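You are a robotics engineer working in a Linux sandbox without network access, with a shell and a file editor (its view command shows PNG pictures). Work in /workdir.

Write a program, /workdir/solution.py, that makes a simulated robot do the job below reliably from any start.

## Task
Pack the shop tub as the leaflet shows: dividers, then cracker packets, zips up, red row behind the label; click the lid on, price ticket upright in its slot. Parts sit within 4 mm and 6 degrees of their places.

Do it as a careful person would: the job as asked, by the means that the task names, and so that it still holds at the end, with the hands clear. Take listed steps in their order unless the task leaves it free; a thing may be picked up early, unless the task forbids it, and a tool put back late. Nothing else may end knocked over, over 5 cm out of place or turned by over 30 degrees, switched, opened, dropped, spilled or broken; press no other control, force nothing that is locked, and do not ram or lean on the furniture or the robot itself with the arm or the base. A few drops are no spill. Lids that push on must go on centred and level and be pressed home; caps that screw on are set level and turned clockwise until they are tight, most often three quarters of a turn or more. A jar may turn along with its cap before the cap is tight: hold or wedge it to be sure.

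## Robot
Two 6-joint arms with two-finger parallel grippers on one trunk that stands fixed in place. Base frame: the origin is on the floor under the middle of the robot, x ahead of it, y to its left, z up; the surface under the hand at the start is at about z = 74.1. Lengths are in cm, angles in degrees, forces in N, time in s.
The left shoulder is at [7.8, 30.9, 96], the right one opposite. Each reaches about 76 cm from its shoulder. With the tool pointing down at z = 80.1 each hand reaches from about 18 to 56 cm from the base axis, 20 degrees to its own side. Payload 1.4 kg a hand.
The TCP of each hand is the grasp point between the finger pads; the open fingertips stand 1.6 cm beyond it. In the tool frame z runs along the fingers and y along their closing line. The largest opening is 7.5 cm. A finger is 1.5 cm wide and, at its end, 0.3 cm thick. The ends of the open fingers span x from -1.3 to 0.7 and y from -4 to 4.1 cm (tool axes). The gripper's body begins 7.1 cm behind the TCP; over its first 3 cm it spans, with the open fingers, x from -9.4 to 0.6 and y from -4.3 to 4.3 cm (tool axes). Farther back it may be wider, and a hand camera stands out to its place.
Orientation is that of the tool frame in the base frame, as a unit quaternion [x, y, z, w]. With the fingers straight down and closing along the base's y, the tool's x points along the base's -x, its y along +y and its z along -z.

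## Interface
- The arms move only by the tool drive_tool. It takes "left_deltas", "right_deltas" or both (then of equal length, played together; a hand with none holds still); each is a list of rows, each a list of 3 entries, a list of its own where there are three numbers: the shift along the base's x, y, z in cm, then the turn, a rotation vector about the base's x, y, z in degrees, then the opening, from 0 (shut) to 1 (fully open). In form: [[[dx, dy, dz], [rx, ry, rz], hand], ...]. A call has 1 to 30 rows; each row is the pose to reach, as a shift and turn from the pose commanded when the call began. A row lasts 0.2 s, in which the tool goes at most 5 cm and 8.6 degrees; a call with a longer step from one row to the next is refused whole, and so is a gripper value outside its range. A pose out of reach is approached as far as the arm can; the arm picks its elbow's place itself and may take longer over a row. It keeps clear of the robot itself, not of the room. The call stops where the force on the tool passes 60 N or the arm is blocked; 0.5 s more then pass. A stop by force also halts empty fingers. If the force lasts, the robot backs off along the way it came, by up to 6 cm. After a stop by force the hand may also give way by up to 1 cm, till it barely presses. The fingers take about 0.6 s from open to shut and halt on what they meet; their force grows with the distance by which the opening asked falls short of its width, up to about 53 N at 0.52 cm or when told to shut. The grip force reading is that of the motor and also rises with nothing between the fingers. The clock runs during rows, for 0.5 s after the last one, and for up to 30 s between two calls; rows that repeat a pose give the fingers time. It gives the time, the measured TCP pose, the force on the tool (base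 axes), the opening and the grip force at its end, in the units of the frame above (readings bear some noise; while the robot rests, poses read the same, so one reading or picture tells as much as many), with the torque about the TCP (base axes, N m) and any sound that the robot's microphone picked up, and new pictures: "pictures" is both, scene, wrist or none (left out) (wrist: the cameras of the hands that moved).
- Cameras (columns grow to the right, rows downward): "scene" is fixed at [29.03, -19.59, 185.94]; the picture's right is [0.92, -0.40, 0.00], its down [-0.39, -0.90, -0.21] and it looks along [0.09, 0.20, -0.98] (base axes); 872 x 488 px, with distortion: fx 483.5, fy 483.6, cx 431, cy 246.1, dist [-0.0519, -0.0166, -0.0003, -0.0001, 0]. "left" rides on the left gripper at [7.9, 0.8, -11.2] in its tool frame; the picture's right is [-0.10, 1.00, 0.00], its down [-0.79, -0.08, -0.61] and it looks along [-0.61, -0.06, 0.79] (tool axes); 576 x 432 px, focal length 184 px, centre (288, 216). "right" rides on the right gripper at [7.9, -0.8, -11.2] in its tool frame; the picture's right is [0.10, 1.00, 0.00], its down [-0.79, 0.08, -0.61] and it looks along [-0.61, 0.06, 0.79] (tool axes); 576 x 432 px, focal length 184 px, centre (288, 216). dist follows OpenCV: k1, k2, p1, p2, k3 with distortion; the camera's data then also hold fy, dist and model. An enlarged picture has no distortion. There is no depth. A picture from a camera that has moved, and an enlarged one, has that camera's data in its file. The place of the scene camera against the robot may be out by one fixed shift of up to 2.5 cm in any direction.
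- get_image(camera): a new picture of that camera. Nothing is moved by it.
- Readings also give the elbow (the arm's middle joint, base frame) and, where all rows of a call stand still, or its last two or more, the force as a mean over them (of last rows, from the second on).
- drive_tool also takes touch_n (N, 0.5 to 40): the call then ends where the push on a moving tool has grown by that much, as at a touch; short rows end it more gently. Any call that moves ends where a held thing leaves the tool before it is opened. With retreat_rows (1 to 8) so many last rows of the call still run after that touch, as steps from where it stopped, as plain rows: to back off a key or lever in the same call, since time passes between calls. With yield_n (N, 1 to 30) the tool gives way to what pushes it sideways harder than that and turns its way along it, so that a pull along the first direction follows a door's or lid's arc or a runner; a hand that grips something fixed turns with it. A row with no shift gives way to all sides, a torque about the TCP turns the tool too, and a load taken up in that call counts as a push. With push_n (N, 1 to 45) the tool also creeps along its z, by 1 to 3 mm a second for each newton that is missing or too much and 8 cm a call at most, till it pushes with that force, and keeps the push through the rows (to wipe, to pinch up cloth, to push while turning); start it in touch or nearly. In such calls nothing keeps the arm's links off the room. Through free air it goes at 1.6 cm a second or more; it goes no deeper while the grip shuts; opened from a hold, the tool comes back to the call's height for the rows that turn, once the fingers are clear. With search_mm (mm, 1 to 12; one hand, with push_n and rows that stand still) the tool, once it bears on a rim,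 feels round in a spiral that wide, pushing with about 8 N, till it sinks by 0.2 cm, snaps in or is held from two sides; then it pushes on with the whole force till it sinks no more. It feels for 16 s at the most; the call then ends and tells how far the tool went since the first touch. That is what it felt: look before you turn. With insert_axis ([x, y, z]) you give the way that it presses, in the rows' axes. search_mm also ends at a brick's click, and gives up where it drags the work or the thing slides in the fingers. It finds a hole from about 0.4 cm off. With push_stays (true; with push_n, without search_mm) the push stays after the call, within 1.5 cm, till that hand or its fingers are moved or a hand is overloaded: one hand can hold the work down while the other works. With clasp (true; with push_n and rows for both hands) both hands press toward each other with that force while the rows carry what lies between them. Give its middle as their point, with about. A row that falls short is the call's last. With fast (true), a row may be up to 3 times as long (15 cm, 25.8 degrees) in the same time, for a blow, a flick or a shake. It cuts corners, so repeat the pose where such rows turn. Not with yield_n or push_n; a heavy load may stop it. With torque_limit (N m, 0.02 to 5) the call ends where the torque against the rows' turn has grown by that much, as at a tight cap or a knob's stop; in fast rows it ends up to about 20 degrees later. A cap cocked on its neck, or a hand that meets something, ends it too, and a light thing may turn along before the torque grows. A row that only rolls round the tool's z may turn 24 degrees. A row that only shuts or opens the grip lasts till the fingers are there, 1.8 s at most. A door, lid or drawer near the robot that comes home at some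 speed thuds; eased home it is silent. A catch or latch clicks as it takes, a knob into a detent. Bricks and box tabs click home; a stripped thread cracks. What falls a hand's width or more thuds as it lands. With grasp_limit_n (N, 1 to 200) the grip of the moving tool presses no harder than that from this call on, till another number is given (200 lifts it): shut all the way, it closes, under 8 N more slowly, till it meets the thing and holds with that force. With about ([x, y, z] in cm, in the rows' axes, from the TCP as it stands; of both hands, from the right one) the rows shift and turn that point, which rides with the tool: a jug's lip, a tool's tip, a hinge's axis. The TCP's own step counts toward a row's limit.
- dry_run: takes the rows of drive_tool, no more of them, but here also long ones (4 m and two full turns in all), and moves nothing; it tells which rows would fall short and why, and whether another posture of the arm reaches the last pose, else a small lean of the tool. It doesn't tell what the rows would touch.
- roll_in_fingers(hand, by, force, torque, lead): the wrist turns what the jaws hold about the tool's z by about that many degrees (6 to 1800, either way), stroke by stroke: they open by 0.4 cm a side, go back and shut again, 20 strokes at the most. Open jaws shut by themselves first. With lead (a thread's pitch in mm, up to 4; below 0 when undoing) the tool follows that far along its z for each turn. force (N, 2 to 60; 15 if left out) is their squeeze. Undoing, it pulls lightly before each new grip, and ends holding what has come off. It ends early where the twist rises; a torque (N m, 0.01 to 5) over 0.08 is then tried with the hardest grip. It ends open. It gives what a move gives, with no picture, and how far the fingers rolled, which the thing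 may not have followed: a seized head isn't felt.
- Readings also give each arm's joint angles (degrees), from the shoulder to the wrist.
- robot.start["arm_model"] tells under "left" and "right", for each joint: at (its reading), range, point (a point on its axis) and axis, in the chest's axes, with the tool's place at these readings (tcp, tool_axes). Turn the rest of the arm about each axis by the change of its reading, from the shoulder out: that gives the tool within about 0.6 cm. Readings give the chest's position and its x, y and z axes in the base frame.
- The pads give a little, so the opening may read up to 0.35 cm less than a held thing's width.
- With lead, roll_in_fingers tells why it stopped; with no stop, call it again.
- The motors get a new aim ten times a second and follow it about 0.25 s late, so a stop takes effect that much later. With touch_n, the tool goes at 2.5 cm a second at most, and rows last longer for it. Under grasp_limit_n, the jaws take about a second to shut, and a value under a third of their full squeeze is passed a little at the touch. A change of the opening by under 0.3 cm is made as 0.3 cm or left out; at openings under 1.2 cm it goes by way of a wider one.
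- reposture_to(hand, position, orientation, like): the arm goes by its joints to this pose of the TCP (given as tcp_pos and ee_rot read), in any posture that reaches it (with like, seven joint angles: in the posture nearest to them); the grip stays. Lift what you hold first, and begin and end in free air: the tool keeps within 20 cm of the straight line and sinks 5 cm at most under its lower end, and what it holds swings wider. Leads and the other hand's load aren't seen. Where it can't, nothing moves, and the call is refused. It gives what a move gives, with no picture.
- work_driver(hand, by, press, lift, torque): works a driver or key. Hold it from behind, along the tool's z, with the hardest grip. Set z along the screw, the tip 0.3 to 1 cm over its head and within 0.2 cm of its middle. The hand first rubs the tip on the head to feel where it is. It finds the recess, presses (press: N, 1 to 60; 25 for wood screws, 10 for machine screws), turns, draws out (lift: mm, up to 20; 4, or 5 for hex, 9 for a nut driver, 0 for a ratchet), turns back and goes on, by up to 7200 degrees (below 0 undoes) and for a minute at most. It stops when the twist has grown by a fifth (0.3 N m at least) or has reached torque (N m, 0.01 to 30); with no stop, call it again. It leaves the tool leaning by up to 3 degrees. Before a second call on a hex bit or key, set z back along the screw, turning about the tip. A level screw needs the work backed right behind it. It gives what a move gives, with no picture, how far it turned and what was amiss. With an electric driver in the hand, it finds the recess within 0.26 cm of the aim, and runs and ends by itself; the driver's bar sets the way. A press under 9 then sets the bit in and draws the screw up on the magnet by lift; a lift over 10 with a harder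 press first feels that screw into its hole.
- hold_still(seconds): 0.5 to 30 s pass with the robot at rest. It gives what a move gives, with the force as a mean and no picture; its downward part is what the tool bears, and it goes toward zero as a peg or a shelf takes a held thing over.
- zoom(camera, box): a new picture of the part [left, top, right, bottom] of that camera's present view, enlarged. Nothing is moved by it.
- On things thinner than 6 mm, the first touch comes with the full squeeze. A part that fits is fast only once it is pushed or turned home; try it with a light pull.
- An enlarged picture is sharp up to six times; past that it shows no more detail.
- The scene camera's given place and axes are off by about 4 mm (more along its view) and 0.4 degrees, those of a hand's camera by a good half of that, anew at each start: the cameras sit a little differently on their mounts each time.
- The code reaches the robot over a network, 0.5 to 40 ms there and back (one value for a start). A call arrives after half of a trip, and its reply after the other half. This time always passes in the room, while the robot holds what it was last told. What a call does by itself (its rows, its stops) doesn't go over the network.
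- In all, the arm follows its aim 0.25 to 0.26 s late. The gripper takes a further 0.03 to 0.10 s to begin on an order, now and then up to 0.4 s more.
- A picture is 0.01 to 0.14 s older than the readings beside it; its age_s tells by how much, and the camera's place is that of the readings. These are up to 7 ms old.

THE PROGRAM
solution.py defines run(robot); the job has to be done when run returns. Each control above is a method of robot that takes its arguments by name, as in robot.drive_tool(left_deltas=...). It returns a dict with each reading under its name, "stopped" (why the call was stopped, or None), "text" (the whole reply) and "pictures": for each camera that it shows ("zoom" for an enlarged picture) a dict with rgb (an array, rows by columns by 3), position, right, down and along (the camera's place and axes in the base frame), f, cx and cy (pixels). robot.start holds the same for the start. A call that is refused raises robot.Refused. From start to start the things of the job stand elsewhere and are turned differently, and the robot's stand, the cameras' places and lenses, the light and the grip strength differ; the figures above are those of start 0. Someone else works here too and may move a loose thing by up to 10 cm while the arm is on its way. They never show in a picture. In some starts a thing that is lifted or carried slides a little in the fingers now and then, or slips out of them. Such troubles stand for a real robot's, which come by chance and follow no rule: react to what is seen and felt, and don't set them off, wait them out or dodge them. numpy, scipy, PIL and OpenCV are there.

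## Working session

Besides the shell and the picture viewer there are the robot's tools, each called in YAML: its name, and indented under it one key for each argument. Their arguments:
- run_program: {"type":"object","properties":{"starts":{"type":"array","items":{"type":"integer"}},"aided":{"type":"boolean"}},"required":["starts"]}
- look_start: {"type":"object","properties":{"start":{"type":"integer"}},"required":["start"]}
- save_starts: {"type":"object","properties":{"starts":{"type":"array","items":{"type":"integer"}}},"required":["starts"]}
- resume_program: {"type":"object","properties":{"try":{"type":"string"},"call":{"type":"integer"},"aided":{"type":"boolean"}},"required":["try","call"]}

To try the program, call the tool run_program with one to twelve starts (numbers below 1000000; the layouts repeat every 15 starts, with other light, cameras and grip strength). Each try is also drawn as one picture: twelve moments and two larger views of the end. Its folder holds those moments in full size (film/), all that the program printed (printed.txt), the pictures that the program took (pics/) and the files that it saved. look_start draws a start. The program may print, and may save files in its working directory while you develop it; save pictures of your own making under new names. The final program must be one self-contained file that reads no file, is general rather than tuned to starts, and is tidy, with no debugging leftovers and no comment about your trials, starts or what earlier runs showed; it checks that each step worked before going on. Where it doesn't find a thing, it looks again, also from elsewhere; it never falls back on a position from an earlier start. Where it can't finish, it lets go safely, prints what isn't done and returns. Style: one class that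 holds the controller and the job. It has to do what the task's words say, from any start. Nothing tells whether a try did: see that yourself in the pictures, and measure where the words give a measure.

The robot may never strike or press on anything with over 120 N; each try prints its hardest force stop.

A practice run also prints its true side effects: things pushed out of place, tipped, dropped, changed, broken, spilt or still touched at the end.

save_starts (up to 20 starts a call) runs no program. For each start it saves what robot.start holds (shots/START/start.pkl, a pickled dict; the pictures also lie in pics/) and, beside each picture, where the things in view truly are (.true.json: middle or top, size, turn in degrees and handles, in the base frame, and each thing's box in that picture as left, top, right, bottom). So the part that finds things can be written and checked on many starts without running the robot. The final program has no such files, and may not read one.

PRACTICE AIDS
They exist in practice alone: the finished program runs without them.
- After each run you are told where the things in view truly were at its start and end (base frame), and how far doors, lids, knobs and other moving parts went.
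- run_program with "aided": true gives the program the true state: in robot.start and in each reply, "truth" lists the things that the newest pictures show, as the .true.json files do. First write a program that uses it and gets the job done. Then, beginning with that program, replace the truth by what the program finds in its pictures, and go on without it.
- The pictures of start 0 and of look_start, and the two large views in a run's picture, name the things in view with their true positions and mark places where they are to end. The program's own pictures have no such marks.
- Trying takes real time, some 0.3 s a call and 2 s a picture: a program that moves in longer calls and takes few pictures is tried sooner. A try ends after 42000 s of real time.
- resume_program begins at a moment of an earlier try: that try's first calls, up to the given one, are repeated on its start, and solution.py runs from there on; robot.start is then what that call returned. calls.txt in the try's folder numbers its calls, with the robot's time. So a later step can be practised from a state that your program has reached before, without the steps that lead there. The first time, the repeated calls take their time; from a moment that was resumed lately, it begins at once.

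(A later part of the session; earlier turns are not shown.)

```bash
cd /workdir && cat src/c_vision.py
```

```text
# ---------------------------------------------------------------- fitting models to pictures

def project(view, points):
    return view.focal * points[..., :2] / np.maximum(points[..., 2:], .5) + view.centre


def channels(rgb):
    return np.concatenate([rgb, rgb.min(-1, keepdims=True), rgb.max(-1, keepdims=True)], -1)


def hidden(points, eye, blocks):
    rays = eye - points
    rays[np.abs(rays) < 1e-6] = 1e-6
    enter = (blocks[None, :, :, 0] + .03 - points[:, None]) / rays[:, None]
    leave = (blocks[None, :, :, 1] - .03 - points[:, None]) / rays[:, None]
    near, far = np.minimum(enter, leave).max(2), np.maximum(enter, leave).min(2)
    return ((far > near) & (far > 0) & (near < 1)).any(1)


def showing(edges, blocks, pose):
    """The samples that their own thing does not hide; pose is the thing's in the camera's frame."""
    eye = inverse(pose)[:3, 3]
    rays = eye - edges[:, POINT]
    edges = edges[(rays * edges[:, FACE]).sum(1) * (rays * edges[:, OTHER]).sum(1) <= 0]
    return edges[~hidden(edges[:, POINT], eye, blocks)]


def bulge(edges, scale):
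    """How many px a rounded or thin edge shows beside its middle line; blur widens the thinnest."""
    return np.hypot(edges[:, RADIUS] * scale, .9 * (edges[:, RADIUS] > 0))


def outline(view, edges, pose):
    """Where samples lie in the picture, the way in which their tint rises, and their px per cm."""
    points = apply(pose, edges[:, POINT])
    spot = project(view, points)
    along, inward = ((project(view, points + .01 * way @ pose[:3, :3].T) - spot) * 100
                     for way in (edges[:, ALONG], -edges[:, FACE] - edges[:, OTHER]))
    lengthwise = np.linalg.norm(along, axis=-1) + 1e-9
    normal = along[..., ::-1] * (-1, 1) / lengthwise[..., None]
    normal *= np.where((inward * normal).sum(-1) < 0, -1, 1)[..., None]
    scale = view.focal / np.maximum(points[..., 2], .5)
    return spot - normal * bulge(edges, scale)[:, None], normal, scale, lengthwise


def visible(view, shape, pose):
    edges = showing(shape.edges, shape.inner, pose)
    spot, _, scale, lengthwise = outline(view, edges, pose)
    inside = ((spot > 4) & (spot < np.array(view.rgb.shape[1::-1]) - 5)).all(1)
    edges = edges[inside & (scale < view.focal / 2) & (lengthwise > .2 * scale)]
    for cover, blocks in view.covers:
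        back = inverse(cover)
        edges = edges[~hidden(apply(back @ pose, edges[:, POINT]), back[:3, 3], blocks)]
    return edges


def match(view, edges, pose, reach):
    """For each sample the best edge across it within reach px: its place, normal and quality."""
    spot, normal, scale, lengthwise = outline(view, edges, pose)
    across = np.arange(-reach - 6, reach + 6.1, .5)
    along = np.linspace(-.2, .2, 5) * lengthwise[:, None]
    grid = (spot[:, None, None] + across[:, None] * normal[:, None, None]
            + along[:, :, None, None] * (normal[:, ::-1] * (1, -1))[:, None, None])
    grid = grid.astype(np.float32).reshape(len(spot), -1, 2)
    strips = cv2.remap(view.rgb, grid[..., 0], grid[..., 1], cv2.INTER_LINEAR, borderMode=cv2.BORDER_REPLICATE)
    strips = channels(strips.reshape(len(spot), 5, len(across), 3).mean(1))
    profiles = np.einsum('noc,nmc->mno', strips, TINT_MIX[edges[:, TINT].astype(int)])
    answer = gaussian_filter1d(profiles, 2., order=1).max(0) * 5
    bars = edges[:, BAR] > 0
    if bars.any():
        smooth = gaussian_filter1d(profiles[0, bars], 2.)
        flank = np.round(np.clip(1.6 * edges[bars, BAR] * scale[bars], 3, 9) + 1).astype(int)[:, None]
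        low, high = (np.take_along_axis(smooth, np.clip(np.arange(len(across)) + way * flank, 0, len(across) - 1), 1)
                     for way in (-1, 1))
        answer[bars] = smooth - (low + high) / 2 - np.abs(high - low) / 4
    peak = (answer > np.roll(answer, 1, 1)) & (answer >= np.roll(answer, -1, 1)) & (np.abs(across) <= reach)
    merit = peak * np.maximum(answer, 0) ** .7 * np.exp(-.7 * (across / reach) ** 2)
    rows, best = np.arange(len(spot)), np.clip(merit.argmax(1), 1, len(across) - 2)
    before, top, after = (answer[rows, best + k] for k in (-1, 0, 1))
    offset = across[best] + .25 * np.clip((before - after) / np.minimum(before - 2 * top + after, -1e-6), -1, 1)
    quality = (merit[rows, best] > 0) * np.clip((top - 2) / 8, 0, 1) * edges[:, WEIGHT]
    return spot + offset[:, None] * normal, normal, quality


def linearise(view, edges, pose, spots, normal):
    """How far the spots lie from the samples in px, and how a twist of the pose changes that."""
    points = apply(pose, edges[:, POINT])
    scale = view.focal / np.maximum(points[:, 2], .5)
    slope = np.c_[normal, -(normal * points[:, :2]).sum(1) / points[:, 2]] * scale[:, None] @ pose[:3, :3]
    miss = ((spots - project(view, points)) * normal).sum(1) + bulge(edges, scale)
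    return miss, np.c_[slope, np.cross(edges[:, POINT], slope)], scale


def fit(view, shape, expected, spread, pose=None, reach=None):
    """Fits a model near its expected pose; score is the share of its visible edges that agree."""
    pose = start = expected if pose is None else pose
    prior = np.linalg.inv(spread + 1e-9 * np.eye(6))
    edges = visible(view, shape, pose)
    if reach is None and len(edges):
        _, slope, _ = linearise(view, edges, pose, *outline(view, edges, pose)[:2])
        reach = np.clip(2.5 * np.sqrt(((slope @ spread) * slope).sum(1).mean()), 4, 26)
    while len(edges) > 5:
        spots, normal, quality = match(view, edges, pose, round(reach))
        width, anchor = max(.5, reach / 3), expected if reach < 2.5 else start
        for _ in range(5):
            miss, slope, scale = linearise(view, edges, pose, spots, normal)
            slack = np.maximum(width, edges[:, ROUGH] * scale / 2)
            noise = 6 * (width ** 2 + (6 * edges[:, ROUGH] ** 2 * scale) ** 2)
            weight = quality / (1 + (miss / slack) ** 2) ** 2 / noise
            information, pull = slope.T @ (slope * weight[:, None]), slope.T @ (weight * miss)
            step = np.linalg.solve(information + prior, pull - prior @ untwist(inverse(anchor) @ pose))
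            pose = pose @ twist(step)
        if reach < 2.5:
            agreed = (quality * (np.abs(miss) < np.maximum(1.2, edges[:, ROUGH] * scale))).sum()
            away, shown = untwist(inverse(expected) @ pose), edges[:, WEIGHT].sum()
            return Record(pose=pose, information=information, pull=pull - information @ step, agreed=agreed,
                          shown=shown, score=agreed / shown, surprise=away @ prior @ away)
        reach *= .68
        edges = visible(view, shape, pose)
    return Record(pose=pose, information=np.zeros((6, 6)), pull=np.zeros(6), agreed=0, shown=0, score=0, surprise=0)


def direction_maps(view, tint, slack):
    """For 16 directions: how clearly the tint rises that way near each px, less mere clutter."""
    plane = cv2.GaussianBlur(channels(view.rgb) @ TINT_MIX[tint, 0], (0, 0), 1.)
    gx, gy = (cv2.Sobel(plane, cv2.CV_32F, *way, ksize=3) / 8 for way in ((1, 0), (0, 1)))
    strength = np.clip((np.hypot(gx, gy) - .8) / 3, 0, 1)
    angle = np.arctan2(gy, gx)
    disc = cv2.getStructuringElement(cv2.MORPH_ELLIPSE, (2 * slack + 1, 2 * slack + 1))
    maps = np.array([cv2.GaussianBlur(cv2.dilate(strength * (np.cos(angle - k * np.pi / 8) > .95), disc), (0, 0),
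                                      slack / 2) for k in range(16)])
    return maps - .7 * maps.mean(0)


def search(view, shape, poses, places, slack, count):
    """The likeliest of the poses (in the camera's frame) when moved to each of the places."""
    maps, found = {}, []
    size = np.array(view.rgb.shape[1::-1])
    for pose in poses:
        edges = showing(shape.edges, shape.inner, frame(pose[:3, :3], pose[:3, 3] + places.mean(0)))
        edges = edges[np.linspace(0, len(edges) - 1, min(len(edges), 130)).astype(int)]
        points = apply(pose, edges[:, POINT]) + places[:, None]
        spot = project(view, points)
        along, inward = (project(view, points + .01 * way @ pose[:3, :3].T) - spot
                         for way in (edges[:, ALONG], -edges[:, FACE] - edges[:, OTHER]))
        side = np.sign(inward[..., 1] * along[..., 0] - inward[..., 0] * along[..., 1])
        way = np.round(np.arctan2(side * along[..., 0], -side * along[..., 1]) * 8 / np.pi).astype(int) % 16
        inside = ((spot >= 0) & (spot < size - 1)).all(-1) & (points[..., 2] > 2)
        column, row = np.clip(spot + .5, 0, size - 1).astype(int).transpose(2, 0, 1)
        total = np.zeros(len(places))
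        for tint in np.unique(edges[:, TINT]).astype(int):
            if tint not in maps:
                maps[tint] = direction_maps(view, tint, slack)
            own = edges[:, TINT] == tint
            total += (maps[tint][way[:, own], row[:, own], column[:, own]] * inside[:, own]) @ edges[own, WEIGHT]
        total /= edges[:, WEIGHT].sum()
        found += [(total[k], frame(pose[:3, :3], pose[:3, 3] + places[k])) for k in np.argsort(-total)[:3 * count]]
    best = []
    for _, pose in sorted(found, key=lambda item: -item[0]):
        if all(np.linalg.norm(untwist(inverse(pose) @ other) / sigmas(1.8, 12)) > 1 for other in best):
            best.append(pose)
            if len(best) == count:
                break
    return best


# ---------------------------------------------------------------- making out a fallen part

def wrinkles(first, second):
    """Points on grey, patterned surfaces, from two views taken a little apart."""
    def blur(plane, size=2.5):
        return cv2.GaussianBlur(plane, (0, 0), size)

    one, two = (np.tanh((blur(plane, .7) - blur(plane)) / .06)
                for plane in (np.log(view.rgb.mean(2) + 10) for view in (first, second)))
    rows, columns = np.indices(one.shape)
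    rays = np.dstack([(np.dstack([columns, rows]) - first.centre) / first.focal, np.ones(one.shape)])
    rays = rays @ first.eye[:3, :3].T
    rays /= np.minimum(rays[..., 2:], -.1)
    levels, likeness = ORIGIN[2] - first.eye[2, 3] + np.arange(-1, 16, .2), []
    for level in levels:
        spots = project(second, apply(inverse(second.eye), first.eye[:3, 3] + rays * level))
        other = cv2.remap(two, spots.astype(np.float32), None, cv2.INTER_LINEAR)
        likeness.append(blur(one * other) / np.sqrt((blur(one ** 2) + .005) * (blur(other ** 2) + .005)))
    colour = blur(first.rgb, 1.)
    plain = blur(np.float32(np.ptp(colour, axis=2) < .22 * colour.max(2)), 1.5) > .85
    sure = (np.max(likeness, axis=0) > .85) & plain
    return first.eye[:3, 3] + rays[sure] * levels[np.argmax(likeness, axis=0)[sure], None]


def tinted(view, tint, points):
    """For each point, from 0 to 1, how much more of a tint the view shows there than round about."""
    plane = channels(view.rgb) @ TINT_MIX[tint, 0]
    near, wide = (cv2.GaussianBlur(plane, (0, 0), size) for size in (2, view.focal / 7))
    spots = project(view, apply(inverse(view.eye), points))
    return np.clip(map_coordinates(near - wide, spots.T[::-1], order=0) / 40, 0, 1)


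def thinned(points):
    """One point for each small cube that holds several."""
    _, cubes, counts = np.unique(points // .4, axis=0, return_inverse=True, return_counts=True)
    sums = np.zeros((len(counts), 3))
    np.add.at(sums, cubes.ravel(), points)
    return (sums / counts[:, None])[counts > 4]


def cells_of(space, points):
    return np.ravel_multi_index(((points - space.low) / space.step + .5).astype(int).T, space.size, 'clip').T


def rate_sheets(views, space, sheet, poses):
    """How well the views bear out a rectangle at each pose: by edges along its rim and points on its faces."""
    turns = Rotation.from_rotvec(poses[:, 3:]).as_matrix().transpose(0, 2, 1)
    rim, faces, halo = (poses[:, None, :3] + points @ turns for points in (sheet.rim, sheet.faces, 1.5 * sheet.rim))
    cells, inner = cells_of(space, rim), cells_of(space, faces)
    total = space.skin[inner].mean(1) - .5 * space.skin[cells_of(space, halo)].mean(1)
    total -= np.maximum(space.taken[inner].mean(1) - .25, 0) + np.maximum(ORIGIN[2] - .3 - rim[..., 2].min(1), 0)
    total += .12 * np.exp(-np.square(rim - sheet.last)[..., :2].mean((1, 2)) / 5)
    for view in views:
        spot = project(view, apply(inverse(view.eye), rim))
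        sides = spot.reshape(len(spot), 4, -1, 2)
        x, y = (sides[:, :, -1] - sides[:, :, 0]).T
        sense = np.sign(x[0] * y[1] - y[0] * x[1])
        way = np.round(np.arctan2(sense * x, -sense * y).T * 8 / np.pi).astype(int) % 16
        within = np.clip(spot, 0, np.array(view.rgb.shape[1::-1]) - 1)
        column, row = (within + .5).astype(int).transpose(2, 0, 1)
        shown = view.open[cells] & (within == spot).all(-1)
        total += np.where(shown, view.maps[way.repeat(sides.shape[2], 1), row, column], .08).mean(1) / len(views)
    return total


def scatter(rng, space, half, last):
    """Batches of poses in a space: on the table's top, under the last known pose, and anyhow."""
    size, far = (20000, 3), space.low + space.step * np.array(space.size)
    for batch in range(40):
        middles = rng.uniform(space.low + (3, 3, 0), far - 3, size)
        turns = Rotation.from_quat(rng.normal(size=(len(middles), 4)))
        if batch < 4:
            tipped = Rotation.from_rotvec(batch % 2 * 90 * DEG * U)
            turns = Rotation.from_rotvec(rng.uniform(0, 2 * np.pi, size) * W) * tipped
            middles[:, 2] = ORIGIN[2] + half[2 - batch % 2]
        elif batch < 8:
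            turns = Rotation.from_rotvec(rng.normal(0, 12 * DEG, size)) * Rotation.from_matrix(last[:3, :3])
            middles[:, :2] = rng.normal(last[:3, 3], 1.2, size)[:, :2]
        yield np.c_[middles, turns.as_rotvec()]


def sift(views, space, edges, last, count):
    """The likeliest poses of a flat thing that has fallen from the last known one, each both ways up."""
    rng, tint = np.random.default_rng(0), int(edges[0, TINT])
    points = edges[edges[:, TINT] == tint, POINT]
    half = np.ptp(points, axis=0) / 2
    thin, last = half.argmin(), last @ shift(*points.max(0) - half)
    corners = np.insert([(-1, -1), (1, -1), (1, 1), (-1, 1), (-1, -1)], thin, 0, axis=1) * half
    rim = np.vstack([np.linspace(start, end, 11)[1::2] for start, end in zip(corners, corners[1:])])
    face, depth = np.vstack([.75 * rim, .35 * rim[1::3]]), .8 * half * (np.arange(3) == thin)
    sheet = Record(rim=rim, faces=np.vstack([face + depth, face - depth]), last=apply(last, rim))
    for view in views:
        view.maps = direction_maps(view, tint, int(np.clip(.45 * view.focal / (view.eye[2, 3] - ORIGIN[2]), 2, 9)))
    pool = [poses[np.argsort(-rate_sheets(views, space, sheet, poses))[:100]]
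            for poses in scatter(rng, space, half, last)]
    poses = np.vstack(pool)
    rates = rate_sheets(views, space, sheet, poses)
    for stride in np.geomspace(.8, .15, 60):
        tried = poses + stride * sigmas(.65, 10) * rng.normal(size=poses.shape)
        gain = np.maximum(rate_sheets(views, space, sheet, tried) - rates, 0)
        poses[gain > 0], rates = tried[gain > 0], rates + gain
    best = []
    for pose in map(twist, poses[np.argsort(-rates)]):
        if len(best) < count and all(cdist(apply(pose, corners), apply(other, corners)).min(0).max() > 1.5
                                     for other in best):
            best.append(pose)
    return [pose @ turn(U, over) @ shift(*half - points.max(0)) for pose in best for over in (0, 180)]


def fit_skin(points, pose, spread, width):
    """Draws a packet's skin to the points near it; gives the pose, its spread and the points' number."""
    expected, prior = pose, np.linalg.inv(spread)
    for _ in range(4):
        local = apply(inverse(pose), points)
        heights = local @ SKIN.equations[:, :3].T + SKIN.equations[:, 3]
        miss, normal = heights.max(1), SKIN.equations[heights.argmax(1), :3]
        slope, near = np.c_[normal, np.cross(local, normal)], np.exp(-(miss / width) ** 2)
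        information = slope.T @ (slope * near[:, None]) / (12 * width ** 2) + prior
        pull = slope.T @ (near * miss) / (12 * width ** 2) - prior @ untwist(inverse(expected) @ pose)
        pose = pose @ twist(np.linalg.solve(information, pull))
    return pose, np.linalg.inv(information), near.sum()


def fit_all(views, points, shape, pose):
    """Fits a model to points on its skin and to views, the fullest first; a merit of 1 is a clear find."""
    def fullness(view):
        return np.linalg.det(np.cov(project(view, apply(inverse(view.eye) @ pose, shape.edges[:, POINT])).T))

    for size in (1., .7, .45, .3):
        spread, agreed, shown = np.diag(sigmas(.6 * size, 6 * size) ** 2), 0., 15. * len(views)
        pose, spread, covered = fit_skin(points, pose, spread, .2 + size / 3)
        for view in sorted(views, key=fullness, reverse=True):
            found = fit(view, shape, inverse(view.eye) @ pose, spread)
            pose, spread = view.eye @ found.pose, np.linalg.inv(np.linalg.inv(spread) + found.information)
            spread += np.diag(sigmas(.07, .25) ** 2)
            agreed, shown = agreed + found.agreed, shown + found.shown
    return Record(pose=pose, merit=1.4 * agreed / shown + covered / 400)
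```

```bash
cd /workdir && cat src/d_core.py
```

```text
class Packer:
    """The filter, the arms' control and the job."""

    PLAY = np.array([.15, .15, .15, .25, .25, .25])

    def __init__(self, robot):
        self.robot = robot
        self.mean, self.covariance = np.zeros(0), np.zeros((0, 0))
        self.scale = self.unknown([.025])
        self.left, self.right = self.arms = [self.new_arm(name) for name in ('left', 'right')]
        self.read(robot.start)
        self.things, self.heard = [], ''
        self.prepare_job()

    # ------------------------------------------------------------ filter

    def unknown(self, sigma):
        slots = np.arange(len(sigma)) + len(self.mean)
        self.mean = np.r_[self.mean, np.zeros(len(sigma))]
        self.covariance = np.pad(self.covariance, (0, len(sigma)))
        self.covariance[slots, slots] = np.square(sigma)
        return slots

    def new_arm(self, name):
        start = self.robot.start
        data, camera = start['arm_model'][name], start['pictures'][name]
        chest = frame(np.array(start['chest axes']).T, start['chest position'])
        axes = np.array(data['axis'])[JOINTS] @ chest[:3, :3].T
        chain = Record(axes=axes / np.linalg.norm(axes, axis=1)[:, None], zero=np.array(data['at'])[JOINTS],
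                       points=apply(chest, np.array(data['point'])[JOINTS]),
                       tool=self.squared(chest @ frame(np.array(data['tool_axes']).T, data['tcp'])))
        hand = frame(from_quaternion(start[name + '_ee_rot']), start[name + '_tcp_pos'])
        eye = self.squared(frame(np.array([camera['right'], camera['down'], camera['along']]).T, camera['position']))
        limits = np.array(data['range'])[JOINTS] + (3, -3)
        limits[2, 0] = 30
        arm = Record(name=name, side=1 if name == 'left' else -1, chain=chain, limits=limits, joints=chain.zero,
                     mount=inverse(hand) @ eye, focal=camera['f'], size=np.array(camera['rgb'].shape[1::-1]),
                     offset=self.unknown([1, 1, 1, 3.5, 3.5, 3.5]), play=self.unknown(self.PLAY),
                     base=self.unknown([2.5, 2.5, 1.6] if name == 'left' else [0, 0, 1.6]),
                     sag=self.unknown([1, .6, .5, .5, .4, .4]), seat=self.unknown(sigmas(.2, .25)),
                     grip=1., parent=None)
        arm.slots = np.r_[arm.offset, arm.play, arm.base, arm.sag, arm.seat]
        return arm

    @staticmethod
    def squared(pose):
        left, _, right = np.linalg.svd(pose[:3, :3])
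        return frame(left @ right, pose[:3, 3])

    def new_thing(self, name, shape, hull, repeats=(), enough=.6, **handling):
        """hull is the box to keep clear of; repeats are the steps at which the thing looks the same."""
        thing = Record(name=name, shape=shape, hull=np.reshape(hull, (3, 2)), repeats=repeats, enough=enough,
                       parent=None, base=None, settled=True, fallen=False, stops=0,
                       slots=self.unknown([0.] * 6), **handling)
        self.things.append(thing)
        return thing

    def assume(self, thing, parent, base, sigma):
        """Starts a thing afresh at base in its parent's frame; no parent means on the table."""
        thing.parent, thing.base = parent, base
        self.mean[thing.slots] = self.covariance[thing.slots] = self.covariance[:, thing.slots] = 0
        self.loosen(thing, sigma)

    def assume_standing(self, thing, pose, length=5., angle=20.):
        base = shift(*pose[:2, 3]) @ turn(W, heading(pose))
        self.assume(thing, None, base, sigmas((length, length, .03), (.1, .1, angle)))

    def loosen(self, thing, sigma, about=np.eye(4)):
        """Adds to a thing's uncertainty, along and round the axes of a frame that is given in its own."""
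        lever = np.kron(np.eye(2), about[:3, :3])
        lever[:3, 3:] = np.cross(about[:3, 3], about[:3, :3].T).T
        self.covariance[np.ix_(thing.slots, thing.slots)] += lever * np.square(sigma) @ lever.T

    def pose(self, item, state=None):
        """The pose of a thing or a hand, or with None that of the table."""
        state = self.mean if state is None else state
        if item is None:
            return on_table()
        if not self.is_arm(item):
            return self.pose(item.parent, state) @ item.base @ twist(state[item.slots])
        error = state[item.offset] + state[item.play] + state[item.sag] * stretch(item.joints)
        pose = forward(item.chain, item.joints + error) @ item.rest
        pose[:3, 3] = ORIGIN + (pose[:3, 3] + state[item.base] - ORIGIN) / (1 + state[self.scale[0]])
        return pose

    def is_arm(self, item):
        return item is self.left or item is self.right

    def eye(self, arm, state=None):
        state = self.mean if state is None else state
        mount = arm.mount @ twist(state[arm.seat])
        mount[:3, 3] /= 1 + state[self.scale[0]]
        return self.pose(arm, state) @ mount

    def seen_from(self, arm, thing, state=None):
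        """A thing's pose in a camera's frame, and how its twist follows the filter's state."""
        state = self.mean if state is None else state
        slots, item = [*self.scale, *arm.slots], thing
        while item is not None:
            slots, item = slots + list(item.slots), item.parent
        pose = inverse(self.eye(arm, state)) @ self.pose(thing, state)
        slope = np.zeros((6, len(state)))
        for slot in set(slots):
            nudged = state.copy()
            nudged[slot] += 1e-4
            slope[:, slot] = untwist(inverse(self.eye(arm, nudged) @ pose) @ self.pose(thing, nudged)) * 1e4
        return pose, slope

    def update(self, arm, thing, found):
        damp = np.linalg.inv(np.eye(6) + found.information * sigmas(.02, .06) ** 2)
        information, pull, state = damp @ found.information, damp @ found.pull, self.mean
        for _ in range(3):
            pose, slope = self.seen_from(arm, thing, state)
            cross = self.covariance @ slope.T
            gain = cross @ np.linalg.inv(np.eye(6) + information @ slope @ cross)
            away = untwist(inverse(found.pose) @ pose) + slope @ (self.mean - state)
            state = self.mean + gain @ (pull - information @ away)
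        self.mean = state
        self.covariance -= gain @ information @ cross.T
        self.covariance = (self.covariance + self.covariance.T) / 2

    def read(self, reply):
        """Takes in the readings; joints that have moved forget their play."""
        for arm in self.arms:
            joints = np.array(reply[arm.name + '_joint angles'])[JOINTS]
            travel = np.abs(joints - arm.joints)
            keep = np.exp(-travel / 3 - np.linalg.norm(travel) / 30)
            self.mean[arm.play] *= keep
            self.covariance[arm.play] *= keep[:, None]
            self.covariance[:, arm.play] *= keep
            self.covariance[arm.play, arm.play] += (1 - keep ** 2) * self.PLAY ** 2
            self.covariance[arm.offset, arm.offset] += .03 ** 2 * np.linalg.norm(travel) / 30
            arm.joints, arm.width = joints, reply[arm.name + '_grip_width']
            arm.force = np.array(reply[arm.name + '_wrist_force'])
            arm.reading = frame(from_quaternion(reply[arm.name + '_ee_rot']), reply[arm.name + '_tcp_pos'])
            arm.rest = inverse(forward(arm.chain, joints)) @ arm.reading

    # ------------------------------------------------------------ looking

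    def photograph(self, arm, points=None, margin=1.5):
        """A picture enlarged to show the points, or else the whole view."""
        half, middle = arm.size / 2, arm.size / 2
        if points is not None:
            points = apply(inverse(self.eye(arm)), points)
            spots = np.clip(project(Record(focal=arm.focal, centre=half), points), 0, arm.size)
            reach = np.ptp(spots, axis=0) / 2 + margin * arm.focal / max(np.median(points[:, 2]), 5)
            half = np.ceil(np.clip((reach / half).max(), 1 / 6, 1) * half / (4, 3) - 1e-6) * (4, 3)
            middle = np.clip((spots.min(0) + spots.max(0)) // 2, half, arm.size - half)
        reply = self.robot.zoom(camera=arm.name, box=[int(k) for k in (*(middle - half), *(middle + half))])
        picture = reply['pictures']['zoom']
        return Record(arm=arm, rgb=np.asarray(picture['rgb'], np.float32), focal=picture['f'], covers=[],
                      centre=np.array([picture['cx'], picture['cy']]) - .5)

    def whole(self, thing):
        """A thing's model together with the parts that are settled in it."""
        parts = [part for part in self.things if part.parent is thing and part.settled]
        return joined(thing.shape, *(placed(part.shape, part.base) for part in parts)) if parts else thing.shape

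    def extent(self, *things):
        return np.vstack([apply(self.pose(thing), self.whole(thing).edges[:, POINT]) for thing in things])

    def cover(self, view, thing):
        back = inverse(self.eye(view.arm))
        others = [(other, other.shape) for other in self.things if other.base is not None and other is not thing
                  and not (other.parent is thing and other.settled)]
        others += [(arm, hand_model(arm.width)) for arm in self.arms]
        view.covers = [(back @ self.pose(item), shape.blocks) for item, shape in others]

    def measure(self, view, thing, starts=(None,), reach=None):
        expected, slope = self.seen_from(view.arm, thing)
        spread, shape = slope @ self.covariance @ slope.T, self.whole(thing)
        self.cover(view, thing)
        return max((fit(view, shape, expected, spread, start, reach) for start in starts),
                   key=lambda found: found.agreed * found.score * (1 - .15 * (found.surprise > 50)))

    def jolt(self, thing):
        """Allows for a slip of a thing in the fingers, or for a nudge where it stands."""
        if self.is_arm(thing.parent):
            self.loosen(thing, sigmas((.5, .05, .5), (1 + 5 * thing.fallen, 6, 1)), thing.grasp)
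        elif thing.parent is None and not thing.fallen:
            self.loosen(thing, sigmas((.4, .4, 0), (0, 0, 2.5)))
        else:
            self.loosen(thing, sigmas(.3, 3))

    def track(self, view, thing):
        """Corrects the filter by a thing that the picture shows about where it is expected."""
        found = self.measure(view, thing)
        before = self.covariance.copy()
        if found.score < .95:
            self.jolt(thing)
            expected, slope = self.seen_from(view.arm, thing)
            draws = np.random.default_rng(0).multivariate_normal(ZERO.repeat(2), slope @ self.covariance @ slope.T, 8)
            starts = [None] + [expected @ twist(1.2 * draw) for draw in draws]
            starts += [expected @ shift(u) for u in (-1.4, 1.4) if thing.hull[0, 1] > 4]
            if thing.repeats and found.score < .8:
                pose = self.pose(thing)
                starts += self.guesses(view, thing, pose[:2, 3], (8, 8), heading(pose) + np.arange(-9, 10, 3))[0][:5]
            elif self.is_arm(thing.parent):
                pivot = thing.grasp
                starts += [expected @ pivot @ turn(V, angle) @ inverse(pivot) for angle in range(-27, 28, 6)]
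            moved = self.measure(view, thing, starts)
            if moved.agreed > 1.12 * found.agreed + 2 and moved.score > found.score or found.surprise > 50:
                found = moved
            else:
                self.covariance = before.copy()
        if found.score < thing.enough or found.surprise > 50 or found.agreed < 6:
            self.covariance = before
            return False
        self.update(view.arm, thing, found)
        return True

    def guesses(self, view, thing, middle, extent, yaws):
        """Likely poses, in the camera's frame, of a thing within extent of middle, and their error in px."""
        eye = self.eye(view.arm)
        grid = np.mgrid[-extent[0]:extent[0] + .1:.8, -extent[1]:extent[1] + .1:.8, 0:1].reshape(3, -1).T
        centre = inverse(eye) @ on_table(*middle)
        slack = int(np.clip(.6 * view.focal / np.linalg.norm(centre[:3, 3]), 2, 9))
        poses = [centre @ turn(W, yaw) for yaw in yaws]
        return search(view, self.whole(thing), poses, grid @ eye[:3, :3], slack, 10), 2.2 * slack

    def candidate(self, view, thing, middle, extent, yaws):
        """The best fit of a thing that stands within extent of middle, and its pose; changes nothing."""
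        eye, (starts, reach) = self.eye(view.arm), self.guesses(view, thing, middle, extent, yaws)
        before, fits = (self.mean.copy(), self.covariance.copy(), thing.parent, thing.base), []
        for _ in range(4):
            for start in starts:
                self.assume_standing(thing, eye @ start, 8., 25.)
                fits.append(self.measure(view, thing, reach=reach))
            best = np.argmax([found.agreed * found.score * (found.surprise < 40) for found in fits])
            if best < len(fits) - len(starts):
                break
            starts = [fits[best].pose @ shift(way * u, way * v) for u, v in thing.repeats for way in (-1, 1)]
        self.mean, self.covariance, thing.parent, thing.base = before
        return fits[best], eye @ fits[best].pose

    def make_out(self, views, part, middle, extent):
        """The fit of a part that lies anyhow within extent of middle, from pairs of views."""
        if not views:
            return Record(pose=np.eye(4), merit=0)
        grid = np.mgrid[0:2 * extent + 6:.5, 0:2 * extent + 6:.5, 0:19:.5]
        space = Record(low=np.r_[middle[:2] - extent - 3, ORIGIN[2] + .1], step=.5, size=grid.shape[1:])
        grid, points = grid.reshape(3, -1).T + space.low, np.zeros((0, 3))
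        space.taken = self.room(grid, part, self.tub, self.tray, self.rack, exact=True) < .3
        if part.wrinkled:
            points = thinned(np.vstack([wrinkles(*pair) for pair in zip(views[::2], views[1::2])]))
            points = points[(self.room(points, part, exact=True) > .4) & (points[:, 2] > ORIGIN[2] + .8)
                            & (np.abs(points - middle)[:, :2].max(1) < extent + 2)]
            counts = np.bincount(cells_of(space, points), minlength=len(grid)).reshape(space.size)
            space.skin = np.minimum(gaussian_filter(counts * 1., .9) * 2, 1).ravel()
        else:
            space.skin = np.mean([tinted(view, int(part.shape.edges[0, TINT]), grid) for view in views], 0) ** 2 * .7
        for view in views[::2]:
            view.open = ~np.any([hidden(apply(inverse(view.eye @ cover), grid), inverse(cover)[:3, 3], blocks)
                                 for cover, blocks in view.covers], axis=0)
        starts = sift(views[::2], space, part.shape.edges, part.source, 14)
        fits = [fit_all(views, points, part.shape, start) for start in starts]
        core = (box_points(part.hull) + part.hull.mean(1)) / 2
        for found in fits:
            free = space.taken[cells_of(space, apply(found.pose, core))].mean() < .5
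            found.merit = (found.merit + .06 * found.pose[2, 2]) * free
        return max(fits, key=lambda found: found.merit)

    def find(self, arm, thing, middle, extent, yaws):
        """Searches the camera's view for a standing thing, then an enlargement of the likeliest place."""
        corners = np.array([(x, y, z) for x in (-1, 1) for y in (-1, 1) for z in (0, 1)])
        view = self.photograph(arm, apply(on_table(*middle), corners * (*extent, 9)), 5.)
        _, pose = self.candidate(view, thing, middle, extent, yaws)
        view = self.photograph(arm, apply(pose, self.whole(thing).edges[:, POINT]), 4.)
        found, pose = self.candidate(view, thing, pose[:2, 3], (4.8, 4.8), heading(pose) + np.arange(-16, 17, 4))
        if found.score < thing.enough or found.agreed < 20 or found.surprise > 40:
            return False
        expected, slope = self.seen_from(arm, thing)
        away = untwist(inverse(expected) @ found.pose)[:2]
        if away @ np.linalg.solve(slope[:2] @ self.covariance @ slope[:2].T, away) > 12:
            self.assume_standing(thing, pose, 8., 25.)
        self.update(arm, thing, found)
        return True

    # ------------------------------------------------------------ moving

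    def joints_for(self, arm, target, near=None):
        """The joint readings that truly bring the hand to target, or None if it is out of reach."""
        error = self.mean[arm.offset] + self.mean[arm.play]
        position = ORIGIN + (target[:3, 3] - ORIGIN) * (1 + self.mean[self.scale[0]]) - self.mean[arm.base]
        if near is None:
            bearing = self.bearing(arm, position)
            spin = np.clip((heading(target @ turn(V, 180)) - bearing + 180) % 360 - 180, -110, 110)
            near = np.array([-arm.side * bearing, 45, 75, 45, 90, arm.side * spin])
        joints, miss = solve_joints(arm.chain, frame(target[:3, :3], position) @ inverse(arm.rest), near + error,
                                    arm.limits + error[:, None])
        return joints - error - self.mean[arm.sag] * stretch(joints - error) if miss < .03 else None

    def reaches(self, arm, *targets):
        return all(self.joints_for(arm, target) is not None for target in targets)

    def drive(self, arm, path, grip=None, **options):
        """Plays joint readings as rows; returns why the call was stopped, if it was."""
        arm.grip = arm.grip if grip is None else float(np.clip(grip, 0, 1))
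        poses = [forward(arm.chain, joints) @ arm.rest for joints in path]
        for first in range(0, len(poses), 18):
            rows, last = [], arm.reading
            for pose in poses[first:first + 18]:
                step = untwist(inverse(last) @ pose)
                count = int(np.ceil(max(np.linalg.norm(step[:3]) / 4.8, np.linalg.norm(step[3:]) / DEG / 8.2, .5)))
                for between in (blend(last, pose, (k + 1) / count) for k in range(count)):
                    spin = turn_vector(between[:3, :3] @ arm.reading[:3, :3].T) / DEG
                    rows.append([(between[:3, 3] - arm.reading[:3, 3]).tolist(), spin.tolist(), arm.grip])
                last = pose
            reply = self.robot.drive_tool(**{arm.name + '_deltas': rows[:30]}, pictures='none', **options)
            self.read(reply)
            self.heard += reply.get('heard') or ''
            if 'left the tool' in (reply['stopped'] or ''):
                raise Slipped('a thing slipped out of the %s hand' % arm.name)
            if reply['stopped']:
                return reply['stopped']
        return None

    def glide(self, arm, *targets, pace=2.5, wait=0, **options):
        """Moves the hand along straight lines after wait rows; pace is in cm a row."""
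        path, joints, last = [arm.joints] * wait, arm.joints, self.pose(arm)
        for target in targets:
            step = untwist(inverse(last) @ target)
            count = int(np.ceil(max(np.linalg.norm(step[:3]), np.linalg.norm(step[3:]) / DEG / 2.4, .01) / pace))
            for k in range(count):
                joints = self.joints_for(arm, blend(last, target, (k + 1) / count), joints)
                if joints is None:
                    raise Setback('a place is out of the %s arm\'s reach' % arm.name)
                path.append(joints)
            last = target
        return self.drive(arm, path, **options)

    def carried(self, arm):
        return next((thing for thing in self.things if thing.parent is arm), None)

    def probes(self, arm, opening):
        """Points on the outside of a hand, its camera and its load, in the tool's frame."""
        points = [hand_points(opening)]
        load = self.carried(arm)
        if load is not None:
            points.append(apply(self.in_hand(load), box_points(load.hull)))
        return np.vstack(points)

    def in_hand(self, thing):
        return thing.base @ twist(self.mean[thing.slots])

    def room(self, points, *ignore, exact=False):
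        """How far each of the points stays from the things on the table: from their hulls, unless exact."""
        least = np.full(len(points), np.inf)
        for thing in self.things:
            if not self.is_arm(thing.parent) and not any(thing is other for other in ignore):
                local = apply(inverse(self.pose(thing)), points)
                for box in thing.shape.solids if exact else [thing.hull]:
                    least = np.minimum(least, np.maximum(box[:, 0] - local, local - box[:, 1]).max(1))
        return least

    def headroom(self, points, *ignore):
        return np.minimum(self.room(points, *ignore), points[:, 2] - ORIGIN[2]).min()

    def pose_at(self, arm, joints):
        now, arm.joints = arm.joints, joints
        pose, arm.joints = self.pose(arm), now
        return pose

    def raised(self, arm, pose, rise):
        """Joints for a pose lifted by rise, with the fingers leant outward as far as the reach asks."""
        across = np.cross(W, self.outward(arm, pose))
        for lean in range(0, 41, 5):
            joints = self.joints_for(arm, frame(rotation(-across * lean * DEG) @ pose[:3, :3], pose[:3, 3] + rise * W))
            if joints is not None:
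                return joints
        return None

    def travel(self, arm, target, opening=None):
        """Moves the hand through free air by its joints, in as low an arch as clears everything."""
        goal, start = self.joints_for(arm, target), self.pose(arm)
        if goal is None:
            raise Setback('a place is out of the %s arm\'s reach' % arm.name)
        probes, best = self.probes(arm, max(arm.width, opening or 0)), None
        ends = min(self.headroom(apply(pose, probes)) for pose in (start, target))
        for rise in (0, 2, 4, 7, 10):
            stops = [self.raised(arm, pose, rise) for pose in (start, target)] if rise else []
            path = [arm.joints]
            for stop in [joints for joints in stops if joints is not None] + [goal]:
                count = 1 + int(np.abs(stop - path[-1]).max() / 4)
                path += list(np.linspace(path[-1], stop, count + 1)[1:])
            middle = path[len(path) // 4:-(len(path) // 4) or None]
            room = min(self.headroom(apply(self.pose_at(arm, joints), probes)) - needed
                       for part, needed in ((path, min(ends - .2, 1.5)), (middle, min(ends + .5, 1.5)))
                       for joints in part)
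            if best is None or room > best[0] + .05:
                best = room, path
            if room >= 0:
                break
        path = best[1]
        path = path[1:-1] + [(path[-2] + 3 * goal) / 4, goal]
        if self.drive(arm, path, None if opening is None else opening / OPEN):
            raise Setback('the %s arm was stopped on its way' % arm.name)

    def above(self, arm, pose, rise):
        """The pose lifted by rise, or by as much of it as the arm reaches."""
        for part in (1, .8, .6, .4, .2):
            joints = self.raised(arm, pose, rise * part)
            if joints is not None:
                return self.pose_at(arm, joints)
        return pose

    def lift(self, arm, straight, rise):
        """Takes the hand up by rise, of which the first part is straight up."""
        pose = self.pose(arm)
        steps = [shift(z=height) @ pose for height in range(1, straight + 1)]
        highest = [step for step in steps if self.reaches(arm, step)][-1:]
        self.glide(arm, *highest, self.above(arm, pose, rise), pace=1.6)

    def press(self, arm, force, rows=8):
        self.drive(arm, [arm.joints] * rows, push_n=force, insert_axis=[0, 0, -1])

    def relax(self, arm, most=7):
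        """Eases off a press, by which the soft joints have been bent, to so many N at most."""
        for _ in range(4):
            if arm.force[2] > most:
                self.glide(arm, shift(z=(arm.force[2] - most + 4) / 25) @ self.pose(arm), pace=.6)

    def set_grip(self, arm, opening, **options):
        """Opens or shuts the fingers to so many cm."""
        self.drive(arm, [arm.joints] * 2, opening / OPEN, **options)

    def vantage(self, arm, point, yaw, pitch, roll, distance, ahead=10.):
        """The hand's pose that shows a point so many degrees ahead of the fingers' direction."""
        pose = tool(yaw, pitch, roll)
        ray = pose[:3, :3] @ (-np.sin(ahead * DEG), 0, np.cos(ahead * DEG))
        return shift(*(point - distance * ray - pose[:3, :3] @ arm.mount[:3, 3])) @ pose

    def lookout(self, arm, poses):
        """Takes a camera to the first of the poses that is high enough, if possible with the elbow well bent."""
        poses = [pose for pose in poses if self.height(pose) > 16 and self.reaches(arm, pose)]
        if poses:
            pose = max(poses, key=lambda pose: min(self.joints_for(arm, pose)[2], BENT))
            self.travel(arm, pose, None if self.carried(arm) else OPEN)
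        return bool(poses)

    def bearing(self, arm, point):
        way = point - arm.chain.points[0]
        return np.arctan2(way[1], way[0]) / DEG

    def outward(self, arm, pose):
        return turn(W, self.bearing(arm, pose[:3, 3]))[:3, 0]

    def height(self, pose):
        return pose[2, 3] - ORIGIN[2]
```

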